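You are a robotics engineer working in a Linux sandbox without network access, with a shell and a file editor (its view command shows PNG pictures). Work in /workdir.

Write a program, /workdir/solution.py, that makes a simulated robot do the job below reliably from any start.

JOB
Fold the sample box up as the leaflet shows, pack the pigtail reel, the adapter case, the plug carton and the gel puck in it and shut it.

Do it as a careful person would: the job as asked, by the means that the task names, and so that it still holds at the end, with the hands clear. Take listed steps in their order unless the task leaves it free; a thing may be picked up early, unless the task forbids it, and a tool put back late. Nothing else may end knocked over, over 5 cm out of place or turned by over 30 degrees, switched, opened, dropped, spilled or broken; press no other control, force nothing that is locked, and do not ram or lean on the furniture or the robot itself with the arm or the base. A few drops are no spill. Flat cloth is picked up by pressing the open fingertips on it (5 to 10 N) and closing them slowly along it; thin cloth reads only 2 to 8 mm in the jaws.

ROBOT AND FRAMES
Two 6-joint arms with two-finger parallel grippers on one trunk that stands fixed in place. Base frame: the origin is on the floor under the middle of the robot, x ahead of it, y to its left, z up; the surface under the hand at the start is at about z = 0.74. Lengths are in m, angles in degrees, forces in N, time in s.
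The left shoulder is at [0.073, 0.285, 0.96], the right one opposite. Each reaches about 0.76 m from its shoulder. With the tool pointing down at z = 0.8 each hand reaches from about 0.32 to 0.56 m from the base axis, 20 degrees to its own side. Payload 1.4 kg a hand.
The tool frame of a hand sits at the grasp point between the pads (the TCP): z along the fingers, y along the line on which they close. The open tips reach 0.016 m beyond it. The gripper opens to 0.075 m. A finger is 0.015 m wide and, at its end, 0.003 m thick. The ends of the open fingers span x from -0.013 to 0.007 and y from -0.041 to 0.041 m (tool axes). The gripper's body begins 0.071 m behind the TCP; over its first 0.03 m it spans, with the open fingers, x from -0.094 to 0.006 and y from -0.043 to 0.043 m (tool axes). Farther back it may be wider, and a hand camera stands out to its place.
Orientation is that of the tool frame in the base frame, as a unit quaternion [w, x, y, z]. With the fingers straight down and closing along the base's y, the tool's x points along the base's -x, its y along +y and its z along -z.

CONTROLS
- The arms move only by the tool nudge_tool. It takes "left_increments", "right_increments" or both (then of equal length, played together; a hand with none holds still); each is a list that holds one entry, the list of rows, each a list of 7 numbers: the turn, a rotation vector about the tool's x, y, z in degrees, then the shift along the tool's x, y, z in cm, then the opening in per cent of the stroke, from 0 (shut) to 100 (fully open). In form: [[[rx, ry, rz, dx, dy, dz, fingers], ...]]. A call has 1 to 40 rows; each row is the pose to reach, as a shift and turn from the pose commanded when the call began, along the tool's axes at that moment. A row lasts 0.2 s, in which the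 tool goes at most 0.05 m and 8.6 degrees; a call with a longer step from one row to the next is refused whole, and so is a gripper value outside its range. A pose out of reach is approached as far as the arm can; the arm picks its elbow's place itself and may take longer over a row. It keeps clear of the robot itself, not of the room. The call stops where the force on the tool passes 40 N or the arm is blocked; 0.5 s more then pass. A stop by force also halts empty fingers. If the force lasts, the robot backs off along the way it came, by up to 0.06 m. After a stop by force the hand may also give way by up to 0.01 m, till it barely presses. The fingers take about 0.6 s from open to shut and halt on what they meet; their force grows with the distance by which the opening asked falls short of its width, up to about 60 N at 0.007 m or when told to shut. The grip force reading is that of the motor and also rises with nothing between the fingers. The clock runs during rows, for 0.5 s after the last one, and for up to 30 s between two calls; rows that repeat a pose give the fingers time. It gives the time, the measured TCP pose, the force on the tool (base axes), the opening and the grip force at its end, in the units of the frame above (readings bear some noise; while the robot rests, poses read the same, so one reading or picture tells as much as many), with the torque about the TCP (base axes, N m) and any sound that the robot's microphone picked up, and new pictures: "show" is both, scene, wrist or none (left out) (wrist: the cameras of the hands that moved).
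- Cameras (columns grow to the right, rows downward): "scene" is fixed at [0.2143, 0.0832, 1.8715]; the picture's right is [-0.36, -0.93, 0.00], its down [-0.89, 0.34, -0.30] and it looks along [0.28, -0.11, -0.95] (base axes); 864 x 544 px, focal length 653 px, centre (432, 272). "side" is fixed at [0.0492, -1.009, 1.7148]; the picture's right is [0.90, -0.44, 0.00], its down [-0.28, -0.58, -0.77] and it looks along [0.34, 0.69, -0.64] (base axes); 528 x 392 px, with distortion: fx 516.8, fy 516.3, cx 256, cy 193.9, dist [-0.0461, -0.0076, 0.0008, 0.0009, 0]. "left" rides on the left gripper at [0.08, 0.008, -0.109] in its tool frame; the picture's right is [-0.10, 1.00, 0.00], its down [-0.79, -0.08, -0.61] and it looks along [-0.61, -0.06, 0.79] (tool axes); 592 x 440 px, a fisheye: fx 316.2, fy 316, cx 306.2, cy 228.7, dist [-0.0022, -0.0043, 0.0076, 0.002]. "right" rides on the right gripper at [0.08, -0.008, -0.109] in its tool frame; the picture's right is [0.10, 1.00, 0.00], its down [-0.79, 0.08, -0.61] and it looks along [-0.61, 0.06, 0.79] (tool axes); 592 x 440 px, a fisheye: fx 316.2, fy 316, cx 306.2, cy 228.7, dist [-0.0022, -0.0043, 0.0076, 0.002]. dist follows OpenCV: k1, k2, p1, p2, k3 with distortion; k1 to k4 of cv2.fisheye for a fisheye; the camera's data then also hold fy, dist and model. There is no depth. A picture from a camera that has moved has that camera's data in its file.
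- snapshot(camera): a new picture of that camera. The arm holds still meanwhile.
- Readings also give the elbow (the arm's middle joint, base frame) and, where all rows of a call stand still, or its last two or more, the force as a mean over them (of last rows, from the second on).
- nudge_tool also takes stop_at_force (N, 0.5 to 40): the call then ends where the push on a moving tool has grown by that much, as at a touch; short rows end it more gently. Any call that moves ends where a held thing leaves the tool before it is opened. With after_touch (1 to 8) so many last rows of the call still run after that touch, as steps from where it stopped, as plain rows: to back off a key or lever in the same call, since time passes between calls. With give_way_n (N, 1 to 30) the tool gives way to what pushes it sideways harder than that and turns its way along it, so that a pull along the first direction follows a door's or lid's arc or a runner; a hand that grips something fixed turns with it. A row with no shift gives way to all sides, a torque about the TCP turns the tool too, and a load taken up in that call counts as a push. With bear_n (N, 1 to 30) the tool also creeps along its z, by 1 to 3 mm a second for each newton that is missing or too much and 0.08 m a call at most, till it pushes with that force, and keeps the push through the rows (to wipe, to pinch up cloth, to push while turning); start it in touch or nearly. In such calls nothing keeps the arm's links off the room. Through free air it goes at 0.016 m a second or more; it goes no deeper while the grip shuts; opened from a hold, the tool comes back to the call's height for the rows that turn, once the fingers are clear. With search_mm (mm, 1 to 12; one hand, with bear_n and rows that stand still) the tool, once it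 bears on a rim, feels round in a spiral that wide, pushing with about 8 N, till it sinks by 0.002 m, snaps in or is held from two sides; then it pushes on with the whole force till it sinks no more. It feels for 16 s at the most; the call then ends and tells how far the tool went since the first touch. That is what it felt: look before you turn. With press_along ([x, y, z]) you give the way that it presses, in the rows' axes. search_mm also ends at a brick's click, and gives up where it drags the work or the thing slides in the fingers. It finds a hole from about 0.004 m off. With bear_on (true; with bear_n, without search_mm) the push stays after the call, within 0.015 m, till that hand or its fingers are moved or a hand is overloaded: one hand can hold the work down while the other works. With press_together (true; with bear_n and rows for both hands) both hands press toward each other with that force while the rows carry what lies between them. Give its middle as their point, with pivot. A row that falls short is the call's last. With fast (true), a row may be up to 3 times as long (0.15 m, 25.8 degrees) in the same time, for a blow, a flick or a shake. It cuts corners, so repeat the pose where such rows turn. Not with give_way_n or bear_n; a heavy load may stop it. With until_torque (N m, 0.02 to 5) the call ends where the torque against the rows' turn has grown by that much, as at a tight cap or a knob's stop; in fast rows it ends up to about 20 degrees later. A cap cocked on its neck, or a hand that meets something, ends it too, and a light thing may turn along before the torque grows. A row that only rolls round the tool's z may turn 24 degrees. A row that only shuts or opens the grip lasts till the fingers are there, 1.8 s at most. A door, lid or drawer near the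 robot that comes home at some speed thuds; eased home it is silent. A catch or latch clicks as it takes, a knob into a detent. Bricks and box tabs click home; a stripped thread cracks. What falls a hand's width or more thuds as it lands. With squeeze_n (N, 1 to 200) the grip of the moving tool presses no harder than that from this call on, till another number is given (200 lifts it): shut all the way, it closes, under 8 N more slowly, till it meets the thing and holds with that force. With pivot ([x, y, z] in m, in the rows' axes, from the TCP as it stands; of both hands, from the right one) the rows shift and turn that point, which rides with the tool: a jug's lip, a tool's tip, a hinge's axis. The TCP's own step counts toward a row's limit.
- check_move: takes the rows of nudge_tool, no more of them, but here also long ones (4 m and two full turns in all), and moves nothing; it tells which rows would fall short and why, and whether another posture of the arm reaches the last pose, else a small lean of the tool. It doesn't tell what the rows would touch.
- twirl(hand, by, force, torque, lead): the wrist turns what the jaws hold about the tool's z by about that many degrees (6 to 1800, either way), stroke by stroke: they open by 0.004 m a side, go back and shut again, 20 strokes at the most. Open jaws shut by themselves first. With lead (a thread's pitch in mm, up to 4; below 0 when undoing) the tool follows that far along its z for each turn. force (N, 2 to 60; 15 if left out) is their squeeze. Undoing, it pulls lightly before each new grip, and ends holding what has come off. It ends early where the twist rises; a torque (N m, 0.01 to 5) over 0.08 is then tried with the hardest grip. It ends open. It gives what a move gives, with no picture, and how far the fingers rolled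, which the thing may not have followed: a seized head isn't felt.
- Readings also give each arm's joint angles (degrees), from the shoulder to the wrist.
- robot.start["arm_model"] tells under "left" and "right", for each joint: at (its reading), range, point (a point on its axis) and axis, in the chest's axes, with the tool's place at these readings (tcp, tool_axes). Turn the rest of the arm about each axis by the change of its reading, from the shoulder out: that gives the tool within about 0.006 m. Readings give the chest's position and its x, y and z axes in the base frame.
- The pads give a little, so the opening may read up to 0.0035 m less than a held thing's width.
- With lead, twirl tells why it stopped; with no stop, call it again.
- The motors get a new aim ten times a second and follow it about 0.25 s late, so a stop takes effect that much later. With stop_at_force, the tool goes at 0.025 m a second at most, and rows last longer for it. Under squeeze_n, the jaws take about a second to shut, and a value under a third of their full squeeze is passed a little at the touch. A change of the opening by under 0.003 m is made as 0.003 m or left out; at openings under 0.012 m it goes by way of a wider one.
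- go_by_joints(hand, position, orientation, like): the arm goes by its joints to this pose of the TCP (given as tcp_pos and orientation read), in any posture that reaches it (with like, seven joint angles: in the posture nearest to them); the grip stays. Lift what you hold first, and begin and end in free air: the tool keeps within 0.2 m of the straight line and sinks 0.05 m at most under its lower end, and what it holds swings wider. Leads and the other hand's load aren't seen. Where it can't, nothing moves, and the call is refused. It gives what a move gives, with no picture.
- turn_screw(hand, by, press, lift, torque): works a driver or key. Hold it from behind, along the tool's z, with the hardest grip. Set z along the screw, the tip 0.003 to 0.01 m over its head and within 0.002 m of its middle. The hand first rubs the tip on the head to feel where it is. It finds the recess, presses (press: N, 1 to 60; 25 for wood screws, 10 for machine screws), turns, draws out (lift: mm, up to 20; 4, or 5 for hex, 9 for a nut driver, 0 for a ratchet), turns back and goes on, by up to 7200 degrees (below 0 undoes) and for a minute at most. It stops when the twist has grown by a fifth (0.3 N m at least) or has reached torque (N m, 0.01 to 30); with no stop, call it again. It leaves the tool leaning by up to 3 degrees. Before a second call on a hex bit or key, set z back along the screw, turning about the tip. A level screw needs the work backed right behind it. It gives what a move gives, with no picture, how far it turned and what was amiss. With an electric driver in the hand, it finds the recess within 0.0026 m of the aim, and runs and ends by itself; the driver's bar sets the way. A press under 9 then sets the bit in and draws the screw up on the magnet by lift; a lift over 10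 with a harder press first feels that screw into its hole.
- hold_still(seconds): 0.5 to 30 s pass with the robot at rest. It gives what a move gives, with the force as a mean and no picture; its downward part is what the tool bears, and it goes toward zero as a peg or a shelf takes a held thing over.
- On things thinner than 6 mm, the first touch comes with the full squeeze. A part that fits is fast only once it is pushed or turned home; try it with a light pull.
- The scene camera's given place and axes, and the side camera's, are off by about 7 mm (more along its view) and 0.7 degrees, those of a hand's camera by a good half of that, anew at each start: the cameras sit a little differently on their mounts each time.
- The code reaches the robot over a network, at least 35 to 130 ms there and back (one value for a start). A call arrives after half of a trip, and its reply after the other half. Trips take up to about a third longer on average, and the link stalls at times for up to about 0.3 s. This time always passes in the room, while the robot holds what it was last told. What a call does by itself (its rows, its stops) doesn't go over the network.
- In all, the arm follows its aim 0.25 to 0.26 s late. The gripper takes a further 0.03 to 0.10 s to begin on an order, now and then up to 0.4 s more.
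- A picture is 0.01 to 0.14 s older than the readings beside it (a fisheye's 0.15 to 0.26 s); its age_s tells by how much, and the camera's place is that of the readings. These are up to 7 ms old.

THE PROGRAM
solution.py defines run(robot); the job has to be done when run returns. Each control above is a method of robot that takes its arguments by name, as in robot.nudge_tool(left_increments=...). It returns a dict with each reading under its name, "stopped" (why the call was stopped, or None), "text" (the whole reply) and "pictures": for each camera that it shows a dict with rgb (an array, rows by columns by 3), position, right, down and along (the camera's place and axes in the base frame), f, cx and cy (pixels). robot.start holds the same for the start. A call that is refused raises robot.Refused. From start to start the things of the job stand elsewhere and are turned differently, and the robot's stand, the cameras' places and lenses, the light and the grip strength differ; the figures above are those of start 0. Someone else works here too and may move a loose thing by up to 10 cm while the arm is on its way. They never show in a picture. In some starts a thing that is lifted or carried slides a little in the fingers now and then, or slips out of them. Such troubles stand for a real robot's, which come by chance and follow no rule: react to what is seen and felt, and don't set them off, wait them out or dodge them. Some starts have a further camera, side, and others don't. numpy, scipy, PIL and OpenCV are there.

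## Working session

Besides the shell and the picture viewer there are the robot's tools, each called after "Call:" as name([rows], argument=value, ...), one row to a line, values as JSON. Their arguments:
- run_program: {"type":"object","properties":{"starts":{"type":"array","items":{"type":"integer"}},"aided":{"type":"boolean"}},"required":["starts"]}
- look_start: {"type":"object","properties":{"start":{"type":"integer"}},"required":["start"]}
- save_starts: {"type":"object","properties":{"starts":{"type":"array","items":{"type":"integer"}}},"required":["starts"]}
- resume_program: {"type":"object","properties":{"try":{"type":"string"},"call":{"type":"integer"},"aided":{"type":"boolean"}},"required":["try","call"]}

Start 0 reads:
time: 0.0
left_tcp_pos: [0.2726, 0.0101, 0.9531]
left_orientation: [0.003, 0.005, 1.0, -0.001]
left_contact_force: [-0.3, -0.3, -0.2]
left_wrist_torque: [0.04, 0.02, -0.01]
left_finger_gap: 0.0749
left_finger_force: 0.1
left_joint angles: [48.6, 25.5, 0.0, 79.2, 74.9, 90.3, 48.1]
left_elbow: [0.148, 0.199, 1.1981]
right_tcp_pos: [0.3052, -0.2491, 0.9775]
right_orientation: [0.001, -0.003, 1.0, 0.005]
right_contact_force: [-0.6, -0.9, -0.3]
right_wrist_torque: [0.02, 0.0, -0.03]
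right_finger_gap: 0.0749
right_finger_force: 0.0
right_joint angles: [9.7, 4.6, 0.0, 100.4, 74.9, 89.5, 9.4]
right_elbow: [0.1, -0.2929, 1.2231]
chest position: [0.0, 0.0002, 0.9601]
chest axes: [[1.0, -0.0004, 0.0], [0.0004, 1.0, 0.0], [0.0, 0.0, 1.0]]
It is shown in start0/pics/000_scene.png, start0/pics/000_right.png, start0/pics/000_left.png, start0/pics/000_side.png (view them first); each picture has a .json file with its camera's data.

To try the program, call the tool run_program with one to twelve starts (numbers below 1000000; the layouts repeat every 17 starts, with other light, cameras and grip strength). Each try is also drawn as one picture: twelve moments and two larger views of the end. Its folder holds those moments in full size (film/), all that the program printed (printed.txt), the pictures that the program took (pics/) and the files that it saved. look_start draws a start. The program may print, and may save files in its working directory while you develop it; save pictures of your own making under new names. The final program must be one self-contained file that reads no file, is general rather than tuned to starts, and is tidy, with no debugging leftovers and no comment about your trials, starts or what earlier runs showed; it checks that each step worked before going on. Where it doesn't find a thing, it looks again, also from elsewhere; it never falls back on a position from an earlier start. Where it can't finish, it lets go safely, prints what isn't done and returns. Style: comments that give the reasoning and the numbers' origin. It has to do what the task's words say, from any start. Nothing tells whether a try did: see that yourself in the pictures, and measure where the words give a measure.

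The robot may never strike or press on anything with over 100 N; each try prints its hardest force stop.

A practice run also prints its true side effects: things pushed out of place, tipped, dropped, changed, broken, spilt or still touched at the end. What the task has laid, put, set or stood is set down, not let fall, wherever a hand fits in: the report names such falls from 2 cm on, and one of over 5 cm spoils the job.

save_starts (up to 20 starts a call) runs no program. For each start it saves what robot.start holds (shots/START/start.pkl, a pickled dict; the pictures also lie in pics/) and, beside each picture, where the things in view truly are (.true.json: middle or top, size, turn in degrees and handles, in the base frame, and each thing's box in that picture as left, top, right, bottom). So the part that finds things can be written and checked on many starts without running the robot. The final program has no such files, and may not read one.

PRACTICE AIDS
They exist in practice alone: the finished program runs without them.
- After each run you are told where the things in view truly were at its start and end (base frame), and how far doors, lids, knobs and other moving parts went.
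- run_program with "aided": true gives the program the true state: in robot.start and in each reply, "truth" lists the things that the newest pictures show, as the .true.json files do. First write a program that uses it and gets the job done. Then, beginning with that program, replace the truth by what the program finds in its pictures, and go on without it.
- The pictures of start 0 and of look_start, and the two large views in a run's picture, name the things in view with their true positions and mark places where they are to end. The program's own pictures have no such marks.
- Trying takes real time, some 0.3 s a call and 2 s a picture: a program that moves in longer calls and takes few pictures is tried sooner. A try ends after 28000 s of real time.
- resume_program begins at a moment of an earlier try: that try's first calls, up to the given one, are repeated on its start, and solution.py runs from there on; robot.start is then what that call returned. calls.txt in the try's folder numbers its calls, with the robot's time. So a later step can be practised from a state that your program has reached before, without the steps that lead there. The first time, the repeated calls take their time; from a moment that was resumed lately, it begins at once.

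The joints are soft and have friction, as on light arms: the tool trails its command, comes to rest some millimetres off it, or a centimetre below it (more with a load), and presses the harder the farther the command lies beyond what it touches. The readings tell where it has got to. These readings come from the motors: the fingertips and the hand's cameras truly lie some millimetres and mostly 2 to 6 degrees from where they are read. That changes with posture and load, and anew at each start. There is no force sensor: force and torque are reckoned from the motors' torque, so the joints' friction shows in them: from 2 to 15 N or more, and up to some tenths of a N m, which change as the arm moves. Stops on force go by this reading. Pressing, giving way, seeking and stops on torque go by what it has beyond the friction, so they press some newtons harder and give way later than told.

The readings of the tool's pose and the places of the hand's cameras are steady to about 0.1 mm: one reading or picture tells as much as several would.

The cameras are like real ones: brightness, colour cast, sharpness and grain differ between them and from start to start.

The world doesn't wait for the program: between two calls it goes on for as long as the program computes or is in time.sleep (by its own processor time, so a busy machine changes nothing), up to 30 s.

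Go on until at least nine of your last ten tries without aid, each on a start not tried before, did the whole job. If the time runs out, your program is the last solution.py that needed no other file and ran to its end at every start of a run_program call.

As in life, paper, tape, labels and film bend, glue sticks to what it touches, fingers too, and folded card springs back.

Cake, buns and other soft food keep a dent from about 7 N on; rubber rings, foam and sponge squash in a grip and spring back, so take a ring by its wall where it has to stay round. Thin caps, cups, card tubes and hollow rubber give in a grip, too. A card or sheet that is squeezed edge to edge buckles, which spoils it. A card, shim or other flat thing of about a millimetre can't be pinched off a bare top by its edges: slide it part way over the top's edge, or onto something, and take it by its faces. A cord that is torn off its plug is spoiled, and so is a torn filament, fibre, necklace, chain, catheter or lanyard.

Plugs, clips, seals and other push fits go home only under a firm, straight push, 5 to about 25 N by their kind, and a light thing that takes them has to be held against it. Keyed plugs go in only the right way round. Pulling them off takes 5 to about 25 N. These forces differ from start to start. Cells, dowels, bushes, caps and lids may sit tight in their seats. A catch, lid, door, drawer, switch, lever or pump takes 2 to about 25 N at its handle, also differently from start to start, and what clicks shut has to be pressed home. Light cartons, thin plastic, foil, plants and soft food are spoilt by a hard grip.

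```bash
cd /workdir && ls -laR . | head -60 && cat start0/pics/*.json | head -150; nproc; free -g; python3 -V
```

```text
.:
total 16
drwxr-xr-x  4 agent agent 4096 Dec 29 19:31 .
drwxr-xr-x 22 root  root  4096 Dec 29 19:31 ..
drwxr-xr-x  2 agent agent 4096 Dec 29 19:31 pics
drwxr-xr-x  3 agent agent 4096 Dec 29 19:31 start0

./pics:
total 8
drwxr-xr-x 2 agent agent 4096 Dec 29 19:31 .
drwxr-xr-x 4 agent agent 4096 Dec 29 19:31 ..

./start0:
total 12
drwxr-xr-x 3 agent agent 4096 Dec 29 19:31 .
drwxr-xr-x 4 agent agent 4096 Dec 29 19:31 ..
drwxr-xr-x 2 agent agent 4096 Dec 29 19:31 pics

./start0/pics:
total 1676
drwxr-xr-x 2 agent agent   4096 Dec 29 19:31 .
drwxr-xr-x 3 agent agent   4096 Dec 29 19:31 ..
-rw-r--r-- 1 agent agent    274 Jan  1  1970 000_left.json
-rw-r--r-- 1 agent agent 376271 Jan  1  1970 000_left.png
-rw-r--r-- 1 agent agent    273 Jan  1  1970 000_right.json
-rw-r--r-- 1 agent agent 401241 Jan  1  1970 000_right.png
-rw-r--r-- 1 agent agent    199 Jan  1  1970 000_scene.json
-rw-r--r-- 1 agent agent 590415 Jan  1  1970 000_scene.png
-rw-r--r-- 1 agent agent    276 Jan  1  1970 000_side.json
-rw-r--r-- 1 agent agent 315870 Jan  1  1970 000_side.png
{"position": [0.1912, 0.0186, 1.0631], "right": [0.106, 0.9943, -0.0019], "down": [0.7805, -0.082, 0.6197], "along": [0.6161, -0.0672, -0.7848], "f": 316.2, "cx": 306.2, "cy": 228.7, "fy": 316.0, "dist": [-0.0022, -0.0043, 0.0076, 0.002], "model": "fisheye", "age_s": 0.243}{"position": [0.2249, -0.259, 1.087], "right": [-0.1041, 0.9946, 0.0081], "down": [0.7849, 0.0771, 0.6148], "along": [0.6108, 0.0703, -0.7886], "f": 316.2, "cx": 306.2, "cy": 228.7, "fy": 316.0, "dist": [-0.0022, -0.0043, 0.0076, 0.002], "model": "fisheye", "age_s": 0.223}{"position": [0.2143, 0.0832, 1.8715], "right": [-0.3591, -0.9333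, 0.0], "down": [-0.8895, 0.3423, -0.3026], "along": [0.2824, -0.1087, -0.9531], "f": 653.2, "cx": 432.0, "cy": 272.0, "age_s": 0.082}{"position": [0.0492, -1.009, 1.7148], "right": [0.8987, -0.4386, 0.0], "down": [-0.2819, -0.5776, -0.7661], "along": [0.336, 0.6885, -0.6427], "f": 516.8, "cx": 256.0, "cy": 193.9, "fy": 516.3, "dist": [-0.0461, -0.0076, 0.0008, 0.0009, 0], "model": "radial", "age_s": 0.057}2
               total        used        free      shared  buff/cache   available
Mem:               3           0           3           0           0           3
Swap:              0           0           0
Python 3.13.15
```

View /workdir/start0/pics/000_scene.png

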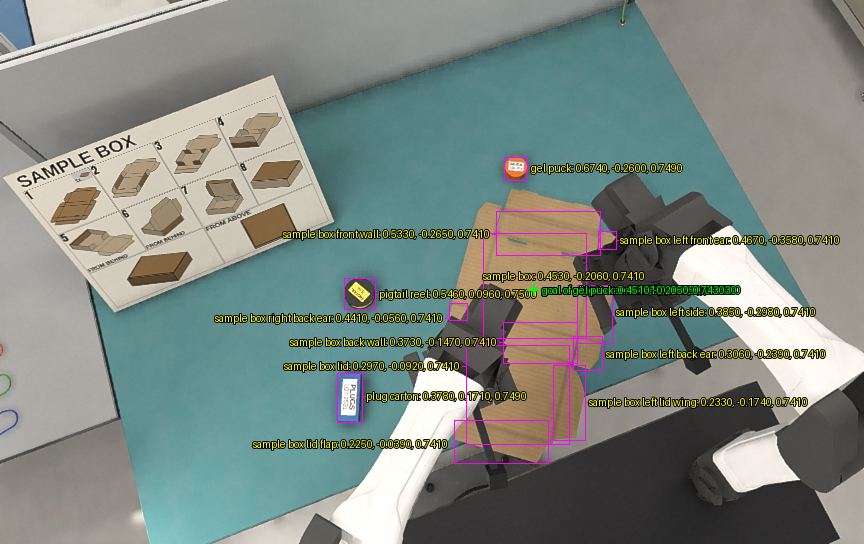

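View /workdir/start0/pics/000_right.png

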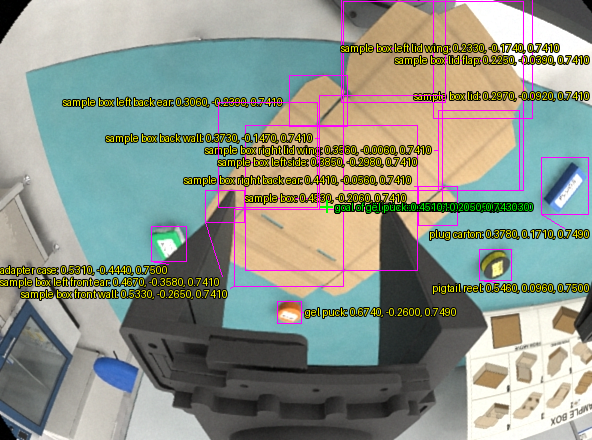

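View /workdir/start0/pics/000_left.png

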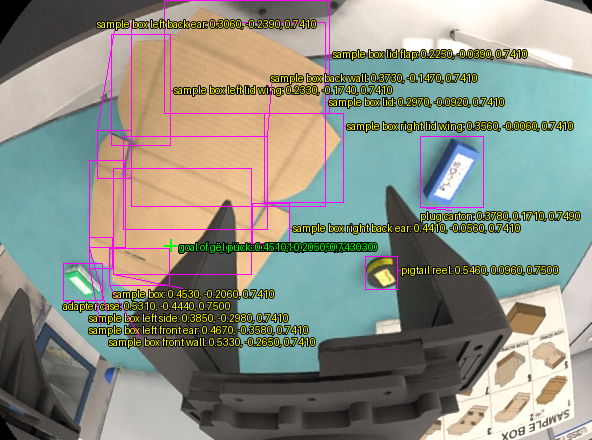

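View /workdir/start0/pics/000_side.png

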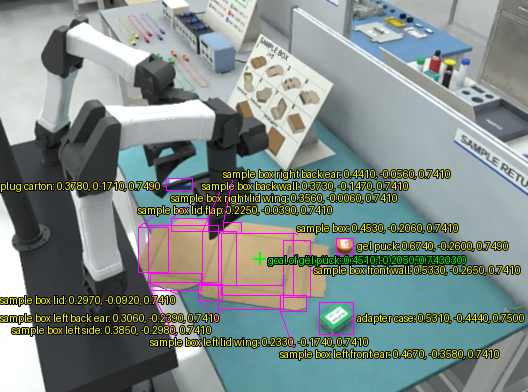

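Call:
save_starts(starts=[0,1,2,3,4,5,6,7,8,9,10,11,12,13,14,15,16])

```text
shots/0: start.pkl, pics/000_scene.true.json, pics/000_right.true.json, pics/000_left.true.json, pics/000_side.true.json
shots/1: start.pkl, pics/000_scene.true.json, pics/000_right.true.json, pics/000_left.true.json, pics/000_side.true.json
shots/2: start.pkl, pics/000_scene.true.json, pics/000_right.true.json, pics/000_left.true.json, pics/000_side.true.json
shots/3: start.pkl, pics/000_scene.true.json, pics/000_right.true.json, pics/000_left.true.json, pics/000_side.true.json
shots/4: start.pkl, pics/000_scene.true.json, pics/000_right.true.json, pics/000_left.true.json, pics/000_side.true.json
shots/5: start.pkl, pics/000_scene.true.json, pics/000_right.true.json, pics/000_left.true.json, pics/000_side.true.json
shots/6: start.pkl, pics/000_scene.true.json, pics/000_right.true.json, pics/000_left.true.json, pics/000_side.true.json
shots/7: start.pkl, pics/000_scene.true.json, pics/000_right.true.json, pics/000_left.true.json, pics/000_side.true.json
shots/8: start.pkl, pics/000_scene.true.json, pics/000_right.true.json, pics/000_left.true.json, pics/000_side.true.json
shots/9: start.pkl, pics/000_scene.true.json, pics/000_right.true.json, pics/000_left.true.json, pics/000_side.true.json
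shots/10: start.pkl, pics/000_scene.true.json, pics/000_right.true.json, pics/000_left.true.json, pics/000_side.true.json
shots/11: start.pkl, pics/000_scene.true.json, pics/000_right.true.json, pics/000_left.true.json, pics/000_side.true.json
shots/12: start.pkl, pics/000_scene.true.json, pics/000_right.true.json, pics/000_left.true.json, pics/000_side.true.json
shots/13: start.pkl, pics/000_scene.true.json, pics/000_right.true.json, pics/000_left.true.json, pics/000_side.true.json
shots/14: start.pkl, pics/000_scene.true.json, pics/000_right.true.json, pics/000_left.true.json, pics/000_side.true.json
shots/15: start.pkl, pics/000_scene.true.json, pics/000_right.true.json, pics/000_left.true.json, pics/000_side.true.json
shots/16: start.pkl, pics/000_scene.true.json, pics/000_right.true.json, pics/000_left.true.json, pics/000_side.true.json
```

```bash
cd /workdir && ls shots/0 shots/0/pics; cat shots/0/pics/000_scene.true.json; echo; python3 -c "
import pickle
d=pickle.load(open('shots/0/start.pkl','rb'))
for k,v in d.items():
    if k=='pictures':
        for c,p in v.items(): print(c,{a:(b if a!='rgb' else b.shape) for a,b in p.items()})
    else: print(k,':',v)
"; pip list 2>/dev/null
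```

```text
shots/0:
pics
start.pkl

shots/0/pics:
000_left.json
000_left.png
000_left.true.json
000_right.json
000_right.png
000_right.true.json
000_scene.json
000_scene.png
000_scene.true.json
000_side.json
000_side.png
000_side.true.json
{"time_s": 0.0, "things": [{"name": "sample box", "centre": [0.453, -0.206, 0.741], "size": [0.183, 0.153, 0.003], "yaw": 54.0, "tilt": 0, "foot_top_z": [0.74, 0.743], "box": [483, 233, 586, 338]}, {"name": "pigtail reel", "centre": [0.546, 0.096, 0.75], "size": [0.054, 0.054, 0.02], "yaw": 29.0, "tilt": 0, "foot_top_z": [0.74, 0.76], "box": [344, 278, 375, 309]}, {"name": "sample box inside", "top": [0.451, -0.205, 0.743], "size": [0.156, 0.116], "yaw": 54.0}, {"name": "adapter case", "centre": [0.531, -0.444, 0.75], "size": [0.068, 0.046, 0.02], "yaw": -168.0, "tilt": 0, "foot_top_z": [0.74, 0.76]}, {"name": "plug carton", "centre": [0.378, 0.171, 0.749], "size": [0.08, 0.036, 0.019], "yaw": 158.0, "tilt": 0, "foot_top_z": [0.74, 0.759], "box": [337, 373, 362, 422]}, {"name": "gel puck", "centre": [0.674, -0.26, 0.749], "size": [0.042, 0.04, 0.018], "yaw": -117.0, "tilt": 0, "foot_top_z": [0.74, 0.758], "box": [504, 157, 527, 180]}, {"name": "sample box lid flap", "centre": [0.225, -0.039, 0.741], "handles": [[0.216, -0.032, 0.741]], "moves": "turns", "axis": [0.59, 0.81, 0.0], "pivot": [0.239, -0.049, 0.741], "now": 0.0, "shut_open": [90.0, 0.0], "box": [454, 420, 548, 463]}, {"name": "sample box right lid wing", "centre": [0.356, -0.006, 0.741], "handles": [[0.355, 0.01, 0.741]], "moves": "turns", "axis": [0.81, -0.59, 0.0], "pivot": [0.348, -0.021, 0.741], "now": 0.0, "shut_open": [90.0, 0.0]}, {"name": "sample box lid", "centre": [0.297, -0.092, 0.741], "moves": "turns", "axis": [0.59, 0.81, 0.0], "pivot": [0.355, -0.134, 0.741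], "now": -0.0, "shut_open": [90.0, 0.0], "box": [466, 345, 569, 444]}, {"name": "sample box left back ear", "centre": [0.306, -0.239, 0.741], "handles": [[0.296, -0.221, 0.741]], "moves": "turns", "axis": [0.59, 0.81, 0.0], "pivot": [0.326, -0.255, 0.741], "now": 0.0, "shut_open": [90.0, 0.0], "box": [573, 336, 602, 370]}, {"name": "sample box left side", "centre": [0.385, -0.298, 0.741], "moves": "turns", "axis": [-0.81, 0.59, 0.0], "pivot": [0.398, -0.28, 0.741], "now": 0.0, "shut_open": [90.0, 0.0], "box": [577, 285, 612, 343]}, {"name": "sample box left lid wing", "centre": [0.233, -0.174, 0.741], "handles": [[0.218, -0.177, 0.741]], "moves": "turns", "axis": [-0.81, 0.59, 0.0], "pivot": [0.245, -0.162, 0.741], "now": 0.0, "shut_open": [90.0, 0.0], "box": [553, 365, 585, 440]}, {"name": "sample box back wall", "centre": [0.373, -0.147, 0.741], "moves": "turns", "axis": [0.59, 0.81, 0.0], "pivot": [0.391, -0.161, 0.741], "now": -0.0, "shut_open": [90.0, 0.0], "box": [503, 322, 577, 363]}, {"name": "sample box right back ear", "centre": [0.441, -0.056, 0.741], "handles": [[0.423, -0.048, 0.741]], "moves": "turns", "axis": [0.59, 0.81, 0.0], "pivot": [0.461, -0.07, 0.741], "now": 0.0, "shut_open": [90.0, 0.0], "box": [449, 303, 467, 320]}, {"name": "sample box left front ear", "centre": [0.467, -0.358, 0.741], "handles": [[0.49, -0.364, 0.741]], "moves": "turns", "axis": [-0.59, -0.81, 0.0], "pivot": [0.444, -0.342, 0.741], "now": -0.0, "shut_open": [90.0, 0.0], "box": [598, 231, 616, 249]}, {"name": "sample box front wall", "centre": [0.533, -0.265, 0.741], "moves": "turns", "axis": [-0.59, -0.81, 0.0], "pivot": [0.514, -0.251, 0.741], "now": -0.0, "shut_open": [90.0, 0.0], "box": [496, 211, 600, 255]}]}
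stopped : None
text : time: 0.0
left_tcp_pos: [0.2726, 0.0101, 0.9531]
left_orientation: [0.003, 0.005, 1.0, -0.001]
left_contact_force: [-0.3, -0.3, -0.2]
left_wrist_torque: [0.04, 0.02, -0.01]
left_finger_gap: 0.0749
left_finger_force: 0.1
left_joint angles: [48.6, 25.5, 0.0, 79.2, 74.9, 90.3, 48.1]
left_elbow: [0.148, 0.199, 1.1981]
right_tcp_pos: [0.3052, -0.2491, 0.9775]
right_orientation: [0.001, -0.003, 1.0, 0.005]
right_contact_force: [-0.6, -0.9, -0.3]
right_wrist_torque: [0.02, 0.0, -0.03]
right_finger_gap: 0.0749
right_finger_force: 0.0
right_joint angles: [9.7, 4.6, 0.0, 100.4, 74.9, 89.5, 9.4]
right_elbow: [0.1, -0.2929, 1.2231]
chest position: [0.0, 0.0002, 0.9601]
chest axes: [[1.0, -0.0004, 0.0], [0.0004, 1.0, 0.0], [0.0, 0.0, 1.0]]
time : 0.0
left_tcp_pos : [0.2726, 0.0101, 0.9531]
left_orientation : [0.003, 0.005, 1.0, -0.001]
left_contact_force : [-0.3, -0.3, -0.2]
left_wrist_torque : [0.04, 0.02, -0.01]
left_finger_gap : 0.0749
left_finger_force : 0.1
left_joint angles : [48.6, 25.5, 0.0, 79.2, 74.9, 90.3, 48.1]
left_elbow : [0.148, 0.199, 1.1981]
right_tcp_pos : [0.3052, -0.2491, 0.9775]
right_orientation : [0.001, -0.003, 1.0, 0.005]
right_contact_force : [-0.6, -0.9, -0.3]
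right_wrist_torque : [0.02, 0.0, -0.03]
right_finger_gap : 0.0749
right_finger_force : 0.0
right_joint angles : [9.7, 4.6, 0.0, 100.4, 74.9, 89.5, 9.4]
right_elbow : [0.1, -0.2929, 1.2231]
chest position : [0.0, 0.0002, 0.9601]
chest axes : [[1.0, -0.0004, 0.0], [0.0004, 1.0, 0.0], [0.0, 0.0, 1.0]]
scene {'position': array([0.2143, 0.0832, 1.8715]), 'right': array([-0.3591, -0.9333,  0.    ]), 'down': array([-0.8895,  0.3423, -0.3026]), 'along': array([ 0.2824, -0.1087, -0.9531]), 'f': 653.2, 'cx': 432.0, 'cy': 272.0, 'age_s': 0.082, 'rgb': (544, 864, 3)}
right {'position': array([ 0.2249, -0.259 ,  1.087 ]), 'right': array([-0.1041,  0.9946,  0.0081]), 'down': array([0.7849, 0.0771, 0.6148]), 'along': array([ 0.6108,  0.0703, -0.7886]), 'f': 316.2, 'cx': 306.2, 'cy': 228.7, 'fy': 316.0, 'dist': array([-0.0022, -0.0043,  0.0076,  0.002 ]), 'model': 'fisheye', 'age_s': 0.223, 'rgb': (440, 592, 3)}
left {'position': array([0.1912, 0.0186, 1.0631]), 'right': array([ 0.106 ,  0.9943, -0.0019]), 'down': array([ 0.7805, -0.082 ,  0.6197]), 'along': array([ 0.6161, -0.0672, -0.7848]), 'f': 316.2, 'cx': 306.2, 'cy': 228.7, 'fy': 316.0, 'dist': array([-0.0022, -0.0043,  0.0076,  0.002 ]), 'model': 'fisheye', 'age_s': 0.243, 'rgb': (440, 592, 3)}
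side {'position': array([ 0.0492, -1.009 ,  1.7148]), 'right': array([ 0.8987, -0.4386,  0.    ]), 'down': array([-0.2819, -0.5776, -0.7661]), 'along': array([ 0.336 ,  0.6885, -0.6427]), 'f': 516.8, 'cx': 256.0, 'cy': 193.9, 'fy': 516.3, 'dist': array([-0.0461, -0.0076,  0.0008,  0.0009,  0.    ]), 'model': 'radial', 'age_s': 0.057, 'rgb': (392, 528, 3)}
arm_model : {'left': {'at': [48.65, 25.53, 0.0, 79.22, 74.89, 90.27, 48.11], 'range': [[-148.0, 173.0], [-88.0, 118.0], [0.0, 0.0], [2.0, 175.0], [-88.0, 88.0], [2.0, 178.0], [-118.0, 118.0]], 'point': [[0.06, 0.3, -0.0409], [0.0732, 0.285, 0.0], [0.0732, 0.285, 0.0], [0.1484, 0.1996, 0.2382], [0.315, 0.0102, 0.2339], [0.3414, -0.0198, 0.1601], [0.3156, 0.0098, 0.1246]], 'axis': [[0.0, 0.0, -1.0], [0.7507, 0.6607, 0.0], [0.0, 0.0, 0.0], [0.7507, 0.6607, 0.0], [0.7507, 0.6607, 0.0], [0.6607, -0.7507, 0.0062], [-0.0076, 0.0015, 1.0]], 'slides': [False, False, False, False, False, False, False], 'tcp': [0.2726, 0.0101, -0.0068], 'tool_axes': [[-0.9999, 0.0095, -0.0077], [0.0095, 1.0, -0.0015], [0.0076, -0.0015, -1.0]]}, 'right': {'at': [9.72, 4.56, 0.0, 100.42, 74.88, 89.46, 9.4], 'range': [[-148.0, 173.0], [-88.0, 118.0], [0.0, 0.0], [2.0, 175.0], [-88.0, 88.0], [2.0, 178.0], [-118.0, 118.0]], 'point': [[0.06, -0.3, -0.0409], [0.0797, -0.2966, 0.0], [0.0797, -0.2966, 0.0], [0.1004, -0.2931, 0.2632], [0.349, -0.2505, 0.2578], [0.3881, -0.2438, 0.1839], [0.3492, -0.2501, 0.1485]], 'axis': [[0.0, 0.0, 1.0], [-0.1688, 0.9856, 0.0], [0.0, 0.0, 0.0], [-0.1688, 0.9856, 0.0], [-0.1688, 0.9856, 0.0], [-0.9856, -0.1688, -0.0024], [0.0008, 0.0097, -1.0]], 'slides': [False, False, False, False, False, False, False], 'tcp': [0.3053, -0.2491, 0.0175], 'tool_axes': [[-1.0, -0.0056, -0.0009], [-0.0056, 0.9999, 0.0097], [0.0008, 0.0097, -1.0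]]}}
```

```bash
cd /workdir && python3 -c "
import json,glob
for s in range(17):
    th={}
    for f in sorted(glob.glob(f'shots/{s}/pics/*.true.json')):
        for t in json.load(open(f))['things']: th[t['name']]=t
    print('---',s, [f.split('_')[-1][:-10] for f in sorted(glob.glob(f'shots/{s}/pics/*.true.json'))])
    for n,t in th.items():
        if 'size' in t: print('  ',n,t.get('centre',t.get('top')),t['size'],t['yaw'],t.get('foot_top_z'))
    if s in (0,1):
      for n,t in th.items():
        if 'size' not in t: print('     ',t)
"
python3 -c "
from PIL import Image
ims=[Image.open(f'/workdir/shots/{s}/pics/000_scene.png') for s in range(17)]
print([i.size for i in ims])
for k in range(3):
    W=Image.new('RGB',(864*2,544*3))
    for j,i in enumerate(ims[k*6:k*6+6]): W.paste(i,((j%2)*864,(j//2)*544))
    W.save(f'/workdir/pics/m{k}.png')
"
```

```text
--- 0 ['left', 'right', 'scene', 'side']
   sample box [0.453, -0.206, 0.741] [0.183, 0.153, 0.003] 54.0 [0.74, 0.743]
   pigtail reel [0.546, 0.096, 0.75] [0.054, 0.054, 0.02] 29.0 [0.74, 0.76]
   sample box inside [0.451, -0.205, 0.743] [0.156, 0.116] 54.0 None
   adapter case [0.531, -0.444, 0.75] [0.068, 0.046, 0.02] -168.0 [0.74, 0.76]
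   plug carton [0.378, 0.171, 0.749] [0.08, 0.036, 0.019] 158.0 [0.74, 0.759]
   gel puck [0.674, -0.26, 0.749] [0.042, 0.04, 0.018] -117.0 [0.74, 0.758]
      {'name': 'sample box lid flap', 'centre': [0.225, -0.039, 0.741], 'handles': [[0.216, -0.032, 0.741]], 'moves': 'turns', 'axis': [0.59, 0.81, 0.0], 'pivot': [0.239, -0.049, 0.741], 'now': 0.0, 'shut_open': [90.0, 0.0], 'box': [138, 227, 168, 272]}
      {'name': 'sample box right lid wing', 'centre': [0.356, -0.006, 0.741], 'handles': [[0.355, 0.01, 0.741]], 'moves': 'turns', 'axis': [0.81, -0.59, 0.0], 'pivot': [0.348, -0.021, 0.741], 'now': 0.0, 'shut_open': [90.0, 0.0], 'box': [171, 218, 208, 231]}
      {'name': 'sample box lid', 'centre': [0.297, -0.092, 0.741], 'moves': 'turns', 'axis': [0.59, 0.81, 0.0], 'pivot': [0.355, -0.134, 0.741], 'now': -0.0, 'shut_open': [90.0, 0.0], 'box': [148, 225, 218, 282]}
      {'name': 'sample box left back ear', 'centre': [0.306, -0.239, 0.741], 'handles': [[0.296, -0.221, 0.741]], 'moves': 'turns', 'axis': [0.59, 0.81, 0.0], 'pivot': [0.326, -0.255, 0.741], 'now': 0.0, 'shut_open': [90.0, 0.0], 'box': [198, 284, 222, 300]}
      {'name': 'sample box left side', 'centre': [0.385, -0.298, 0.741], 'moves': 'turns', 'axis': [-0.81, 0.59, 0.0], 'pivot': [0.398, -0.28, 0.741], 'now': 0.0, 'shut_open': [90.0, 0.0], 'box': [218, 285, 283, 309]}
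      {'name': 'sample box left lid wing', 'centre': [0.233, -0.174, 0.741], 'handles': [[0.218, -0.177, 0.741]], 'moves': 'turns', 'axis': [-0.81, 0.59, 0.0], 'pivot': [0.245, -0.162, 0.741], 'now': 0.0, 'shut_open': [90.0, 0.0], 'box': [150, 273, 201, 290]}
      {'name': 'sample box back wall', 'centre': [0.373, -0.147, 0.741], 'moves': 'turns', 'axis': [0.59, 0.81, 0.0], 'pivot': [0.391, -0.161, 0.741], 'now': -0.0, 'shut_open': [90.0, 0.0], 'box': [202, 231, 236, 285]}
      {'name': 'sample box right back ear', 'centre': [0.441, -0.056, 0.741], 'handles': [[0.423, -0.048, 0.741]], 'moves': 'turns', 'axis': [0.59, 0.81, 0.0], 'pivot': [0.461, -0.07, 0.741], 'now': 0.0, 'shut_open': [90.0, 0.0], 'box': [223, 222, 241, 233]}
      {'name': 'sample box left front ear', 'centre': [0.467, -0.358, 0.741], 'handles': [[0.49, -0.364, 0.741]], 'moves': 'turns', 'axis': [-0.59, -0.81, 0.0], 'pivot': [0.444, -0.342, 0.741], 'now': -0.0, 'shut_open': [90.0, 0.0], 'box': [280, 295, 306, 311]}
      {'name': 'sample box front wall', 'centre': [0.533, -0.265, 0.741], 'moves': 'turns', 'axis': [-0.59, -0.81, 0.0], 'pivot': [0.514, -0.251, 0.741], 'now': -0.0, 'shut_open': [90.0, 0.0], 'box': [283, 240, 310, 297]}
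--- 1 ['left', 'right', 'scene', 'side']
   sample box [0.436, -0.007, 0.741] [0.183, 0.153, 0.003] -73.0 [0.74, 0.743]
   pigtail reel [0.51, 0.22, 0.75] [0.054, 0.054, 0.02] 156.0 [0.74, 0.76]
   sample box inside [0.438, -0.007, 0.743] [0.156, 0.116] -73.0 None
   adapter case [0.564, -0.189, 0.75] [0.068, 0.046, 0.02] -126.0 [0.74, 0.76]
   plug carton [0.364, 0.269, 0.749] [0.08, 0.036, 0.019] -146.0 [0.74, 0.759]
   gel puck [0.501, -0.315, 0.749] [0.042, 0.04, 0.018] -162.0 [0.74, 0.758]
      {'name': 'sample box left front ear', 'centre': [0.306, 0.073, 0.741], 'handles': [[0.287, 0.057, 0.741]], 'moves': 'turns', 'axis': [-0.29, 0.96, 0.0], 'pivot': [0.333, 0.082, 0.741], 'now': -0.0, 'shut_open': [90.0, 0.0], 'box': [296, 243, 315, 255]}
      {'name': 'sample box left side', 'centre': [0.404, 0.102, 0.741], 'moves': 'turns', 'axis': [0.96, 0.29, 0.0], 'pivot': [0.41, 0.08, 0.741], 'now': 0.0, 'shut_open': [90.0, 0.0], 'box': [256, 231, 300, 252]}
      {'name': 'sample box front wall', 'centre': [0.341, -0.036, 0.741], 'moves': 'turns', 'axis': [-0.29, 0.96, 0.0], 'pivot': [0.363, -0.029, 0.741], 'now': -0.0, 'shut_open': [90.0, 0.0], 'box': [300, 208, 318, 246]}
      {'name': 'sample box wall top', 'centre': [0.317, -0.043, 0.741], 'moves': 'turns', 'axis': [-0.29, 0.96, 0.0], 'pivot': [0.32, -0.042, 0.741], 'now': -0.0, 'shut_open': [90.0, 0.0], 'box': [313, 229, 319, 245]}
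      {'name': 'sample box inner wall', 'centre': [0.292, -0.051, 0.741], 'handles': [[0.279, -0.055, 0.741]], 'moves': 'turns', 'axis': [-0.29, 0.96, 0.0], 'pivot': [0.313, -0.044, 0.741], 'now': 0.0, 'shut_open': [90.0, 0.0], 'box': [314, 231, 326, 249]}
      {'name': 'sample box left back ear', 'centre': [0.498, 0.13, 0.741], 'handles': [[0.519, 0.127, 0.741]], 'moves': 'turns', 'axis': [0.29, -0.96, 0.0], 'pivot': [0.474, 0.124, 0.741], 'now': 0.0, 'shut_open': [90.0, 0.0], 'box': [244, 228, 260, 240]}
      {'name': 'sample box back wall', 'centre': [0.531, 0.021, 0.741], 'moves': 'turns', 'axis': [0.29, -0.96, 0.0], 'pivot': [0.51, 0.015, 0.741], 'now': -0.0, 'shut_open': [90.0, 0.0], 'box': [247, 192, 275, 231]}
      {'name': 'sample box right front ear', 'centre': [0.372, -0.146, 0.741], 'handles': [[0.349, -0.148, 0.741]], 'moves': 'turns', 'axis': [-0.29, 0.96, 0.0], 'pivot': [0.399, -0.138, 0.741], 'now': -0.0, 'shut_open': [90.0, 0.0]}
      {'name': 'sample box left lid wing', 'centre': [0.594, 0.149, 0.741], 'handles': [[0.601, 0.163, 0.741]], 'moves': 'turns', 'axis': [0.96, 0.29, 0.0], 'pivot': [0.597, 0.132, 0.741], 'now': 0.0, 'shut_open': [90.0, 0.0], 'box': [213, 217, 247, 231]}
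      {'name': 'sample box right side', 'centre': [0.469, -0.117, 0.741], 'moves': 'turns', 'axis': [-0.96, -0.29, 0.0], 'pivot': [0.463, -0.095, 0.741], 'now': 0.0, 'shut_open': [90.0, 0.0]}
--- 2 ['left', 'right', 'scene', 'side']
   sample box [0.425, -0.085, 0.741] [0.183, 0.153, 0.003] -99.0 [0.74, 0.743]
   pigtail reel [0.402, 0.245, 0.75] [0.054, 0.054, 0.02] -93.0 [0.74, 0.76]
   sample box inside [0.427, -0.086, 0.743] [0.156, 0.116] -99.0 None
   adapter case [0.569, -0.292, 0.75] [0.068, 0.046, 0.02] 21.0 [0.74, 0.76]
   plug carton [0.317, 0.146, 0.749] [0.08, 0.036, 0.019] -150.0 [0.74, 0.759]
   gel puck [0.415, -0.313, 0.749] [0.042, 0.04, 0.018] 147.0 [0.74, 0.758]
--- 3 ['left', 'right', 'scene', 'side']
   sample box [0.437, -0.002, 0.741] [0.183, 0.153, 0.003] -111.0 [0.74, 0.743]
   pigtail reel [0.441, 0.243, 0.75] [0.054, 0.054, 0.02] 174.0 [0.74, 0.76]
   sample box inside [0.439, -0.002, 0.743] [0.156, 0.116] -111.0 None
   adapter case [0.431, -0.383, 0.75] [0.068, 0.046, 0.02] -8.0 [0.74, 0.76]
   plug carton [0.508, 0.404, 0.749] [0.08, 0.036, 0.019] -147.0 [0.74, 0.759]
   gel puck [0.651, -0.26, 0.749] [0.042, 0.04, 0.018] 160.0 [0.74, 0.758]
--- 4 ['left', 'right', 'scene', 'side']
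   sample box [0.464, -0.121, 0.741] [0.183, 0.153, 0.003] 71.0 [0.74, 0.743]
   pigtail reel [0.425, 0.242, 0.75] [0.054, 0.054, 0.02] -17.0 [0.74, 0.76]
   sample box inside [0.462, -0.12, 0.743] [0.156, 0.116] 71.0 None
   adapter case [0.39, -0.46, 0.75] [0.068, 0.046, 0.02] 81.0 [0.74, 0.76]
   plug carton [0.351, 0.105, 0.749] [0.08, 0.036, 0.019] -21.0 [0.74, 0.759]
   gel puck [0.233, -0.296, 0.749] [0.042, 0.04, 0.018] -26.0 [0.74, 0.758]
--- 5 ['left', 'right', 'scene', 'side']
   sample box [0.412, 0.194, 0.741] [0.183, 0.153, 0.003] -144.0 [0.74, 0.743]
   pigtail reel [0.535, 0.427, 0.75] [0.054, 0.054, 0.02] 171.0 [0.74, 0.76]
   sample box inside [0.413, 0.193, 0.743] [0.156, 0.116] -144.0 None
   adapter case [0.53, -0.156, 0.75] [0.068, 0.046, 0.02] 7.0 [0.74, 0.76]
   plug carton [0.399, 0.443, 0.749] [0.08, 0.036, 0.019] 179.0 [0.74, 0.759]
   gel puck [0.505, -0.258, 0.749] [0.042, 0.04, 0.018] -139.0 [0.74, 0.758]
--- 6 ['left', 'right', 'scene', 'side']
   sample box [0.4, 0.058, 0.741] [0.183, 0.153, 0.003] -121.0 [0.74, 0.743]
   pigtail reel [0.659, 0.159, 0.75] [0.054, 0.054, 0.02] -14.0 [0.74, 0.76]
   sample box inside [0.401, 0.057, 0.743] [0.156, 0.116] -121.0 None
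   adapter case [0.545, -0.333, 0.75] [0.068, 0.046, 0.02] -127.0 [0.74, 0.76]
   plug carton [0.336, 0.41, 0.749] [0.08, 0.036, 0.019] 129.0 [0.74, 0.759]
   gel puck [0.447, -0.267, 0.749] [0.042, 0.04, 0.018] 93.0 [0.74, 0.758]
--- 7 ['left', 'right', 'scene', 'side']
   sample box [0.366, -0.05, 0.741] [0.183, 0.153, 0.003] -63.0 [0.74, 0.743]
   pigtail reel [0.508, 0.291, 0.75] [0.054, 0.054, 0.02] -121.0 [0.74, 0.76]
   sample box inside [0.368, -0.049, 0.743] [0.156, 0.116] -63.0 None
   adapter case [0.547, -0.228, 0.75] [0.068, 0.046, 0.02] 85.0 [0.74, 0.76]
   plug carton [0.42, 0.207, 0.749] [0.08, 0.036, 0.019] 70.0 [0.74, 0.759]
   gel puck [0.293, -0.284, 0.749] [0.042, 0.04, 0.018] 16.0 [0.74, 0.758]
--- 8 ['left', 'right', 'scene', 'side']
   sample box [0.405, -0.031, 0.741] [0.183, 0.153, 0.003] -89.0 [0.74, 0.743]
   pigtail reel [0.48, 0.312, 0.75] [0.054, 0.054, 0.02] 4.0 [0.74, 0.76]
   sample box inside [0.406, -0.031, 0.743] [0.156, 0.116] -89.0 None
   adapter case [0.579, -0.227, 0.75] [0.068, 0.046, 0.02] -121.0 [0.74, 0.76]
   plug carton [0.269, 0.209, 0.749] [0.08, 0.036, 0.019] -17.0 [0.74, 0.759]
   gel puck [0.45, -0.275, 0.749] [0.042, 0.04, 0.018] 174.0 [0.74, 0.758]
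--- 9 ['left', 'right', 'scene', 'side']
   sample box [0.351, 0.04, 0.741] [0.183, 0.153, 0.003] -78.0 [0.74, 0.743]
   pigtail reel [0.475, 0.397, 0.75] [0.054, 0.054, 0.02] -79.0 [0.74, 0.76]
   sample box inside [0.353, 0.04, 0.743] [0.156, 0.116] -78.0 None
   adapter case [0.529, -0.187, 0.75] [0.068, 0.046, 0.02] -75.0 [0.74, 0.76]
   plug carton [0.283, 0.239, 0.749] [0.08, 0.036, 0.019] -20.0 [0.74, 0.759]
   gel puck [0.443, -0.237, 0.749] [0.042, 0.04, 0.018] 95.0 [0.74, 0.758]
--- 10 ['left', 'right', 'scene', 'side']
   sample box [0.474, -0.088, 0.741] [0.183, 0.153, 0.003] -123.0 [0.74, 0.743]
   pigtail reel [0.55, 0.108, 0.75] [0.054, 0.054, 0.02] -48.0 [0.74, 0.76]
   sample box inside [0.475, -0.089, 0.743] [0.156, 0.116] -123.0 None
   adapter case [0.482, -0.345, 0.75] [0.068, 0.046, 0.02] -73.0 [0.74, 0.76]
   plug carton [0.45, 0.196, 0.749] [0.08, 0.036, 0.019] 141.0 [0.74, 0.759]
   gel puck [0.401, -0.351, 0.749] [0.042, 0.04, 0.018] -19.0 [0.74, 0.758]
--- 11 ['left', 'right', 'scene', 'side']
   sample box [0.44, -0.085, 0.741] [0.183, 0.153, 0.003] -111.0 [0.74, 0.743]
   pigtail reel [0.314, 0.136, 0.75] [0.054, 0.054, 0.02] 139.0 [0.74, 0.76]
   sample box inside [0.442, -0.086, 0.743] [0.156, 0.116] -111.0 None
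   adapter case [0.422, -0.494, 0.75] [0.068, 0.046, 0.02] 143.0 [0.74, 0.76]
   plug carton [0.476, 0.098, 0.749] [0.08, 0.036, 0.019] 158.0 [0.74, 0.759]
   gel puck [0.513, -0.327, 0.749] [0.042, 0.04, 0.018] -162.0 [0.74, 0.758]
--- 12 ['left', 'right', 'scene', 'side']
   sample box [0.371, -0.143, 0.741] [0.183, 0.153, 0.003] -65.0 [0.74, 0.743]
   pigtail reel [0.397, 0.168, 0.75] [0.054, 0.054, 0.02] 39.0 [0.74, 0.76]
   sample box inside [0.373, -0.142, 0.743] [0.156, 0.116] -65.0 None
   adapter case [0.528, -0.331, 0.75] [0.068, 0.046, 0.02] 129.0 [0.74, 0.76]
   plug carton [0.349, 0.071, 0.749] [0.08, 0.036, 0.019] -70.0 [0.74, 0.759]
   gel puck [0.45, -0.312, 0.749] [0.042, 0.04, 0.018] 85.0 [0.74, 0.758]
--- 13 ['left', 'right', 'scene', 'side']
   sample box [0.339, -0.072, 0.741] [0.183, 0.153, 0.003] -90.0 [0.74, 0.743]
   pigtail reel [0.511, 0.26, 0.75] [0.054, 0.054, 0.02] 164.0 [0.74, 0.76]
   sample box inside [0.341, -0.072, 0.743] [0.156, 0.116] -90.0 None
   adapter case [0.432, -0.279, 0.75] [0.068, 0.046, 0.02] -165.0 [0.74, 0.76]
   plug carton [0.254, 0.15, 0.749] [0.08, 0.036, 0.019] -80.0 [0.74, 0.759]
   gel puck [0.231, -0.272, 0.749] [0.042, 0.04, 0.018] 55.0 [0.74, 0.758]
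--- 14 ['left', 'right', 'scene', 'side']
   sample box [0.5, 0.054, 0.741] [0.183, 0.153, 0.003] 88.0 [0.74, 0.743]
   pigtail reel [0.454, 0.324, 0.75] [0.054, 0.054, 0.02] 90.0 [0.74, 0.76]
   sample box inside [0.498, 0.054, 0.743] [0.156, 0.116] 88.0 None
   adapter case [0.388, -0.256, 0.75] [0.068, 0.046, 0.02] 51.0 [0.74, 0.76]
   plug carton [0.338, 0.27, 0.749] [0.08, 0.036, 0.019] -139.0 [0.74, 0.759]
   gel puck [0.49, -0.141, 0.749] [0.042, 0.04, 0.018] -25.0 [0.74, 0.758]
--- 15 ['left', 'right', 'scene', 'side']
   sample box [0.439, -0.009, 0.741] [0.183, 0.153, 0.003] -107.0 [0.74, 0.743]
   pigtail reel [0.535, 0.178, 0.75] [0.054, 0.054, 0.02] 21.0 [0.74, 0.76]
   sample box inside [0.441, -0.009, 0.743] [0.156, 0.116] -107.0 None
   adapter case [0.479, -0.255, 0.75] [0.068, 0.046, 0.02] -163.0 [0.74, 0.76]
   plug carton [0.419, 0.188, 0.749] [0.08, 0.036, 0.019] -15.0 [0.74, 0.759]
   gel puck [0.347, -0.304, 0.749] [0.042, 0.04, 0.018] 100.0 [0.74, 0.758]
--- 16 ['left', 'right', 'scene', 'side']
   sample box [0.437, 0.063, 0.741] [0.183, 0.153, 0.003] -79.0 [0.74, 0.743]
   pigtail reel [0.584, 0.304, 0.75] [0.054, 0.054, 0.02] -98.0 [0.74, 0.76]
   sample box inside [0.438, 0.063, 0.743] [0.156, 0.116] -79.0 None
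   adapter case [0.445, -0.138, 0.75] [0.068, 0.046, 0.02] 108.0 [0.74, 0.76]
   plug carton [0.314, 0.245, 0.749] [0.08, 0.036, 0.019] 143.0 [0.74, 0.759]
   gel puck [0.682, -0.114, 0.749] [0.042, 0.04, 0.018] 14.0 [0.74, 0.758]
[(864, 544), (864, 544), (864, 544), (864, 544), (864, 544), (864, 544), (864, 544), (864, 544), (864, 544), (864, 544), (864, 544), (864, 544), (864, 544), (864, 544), (864, 544), (864, 544), (864, 544)]
```

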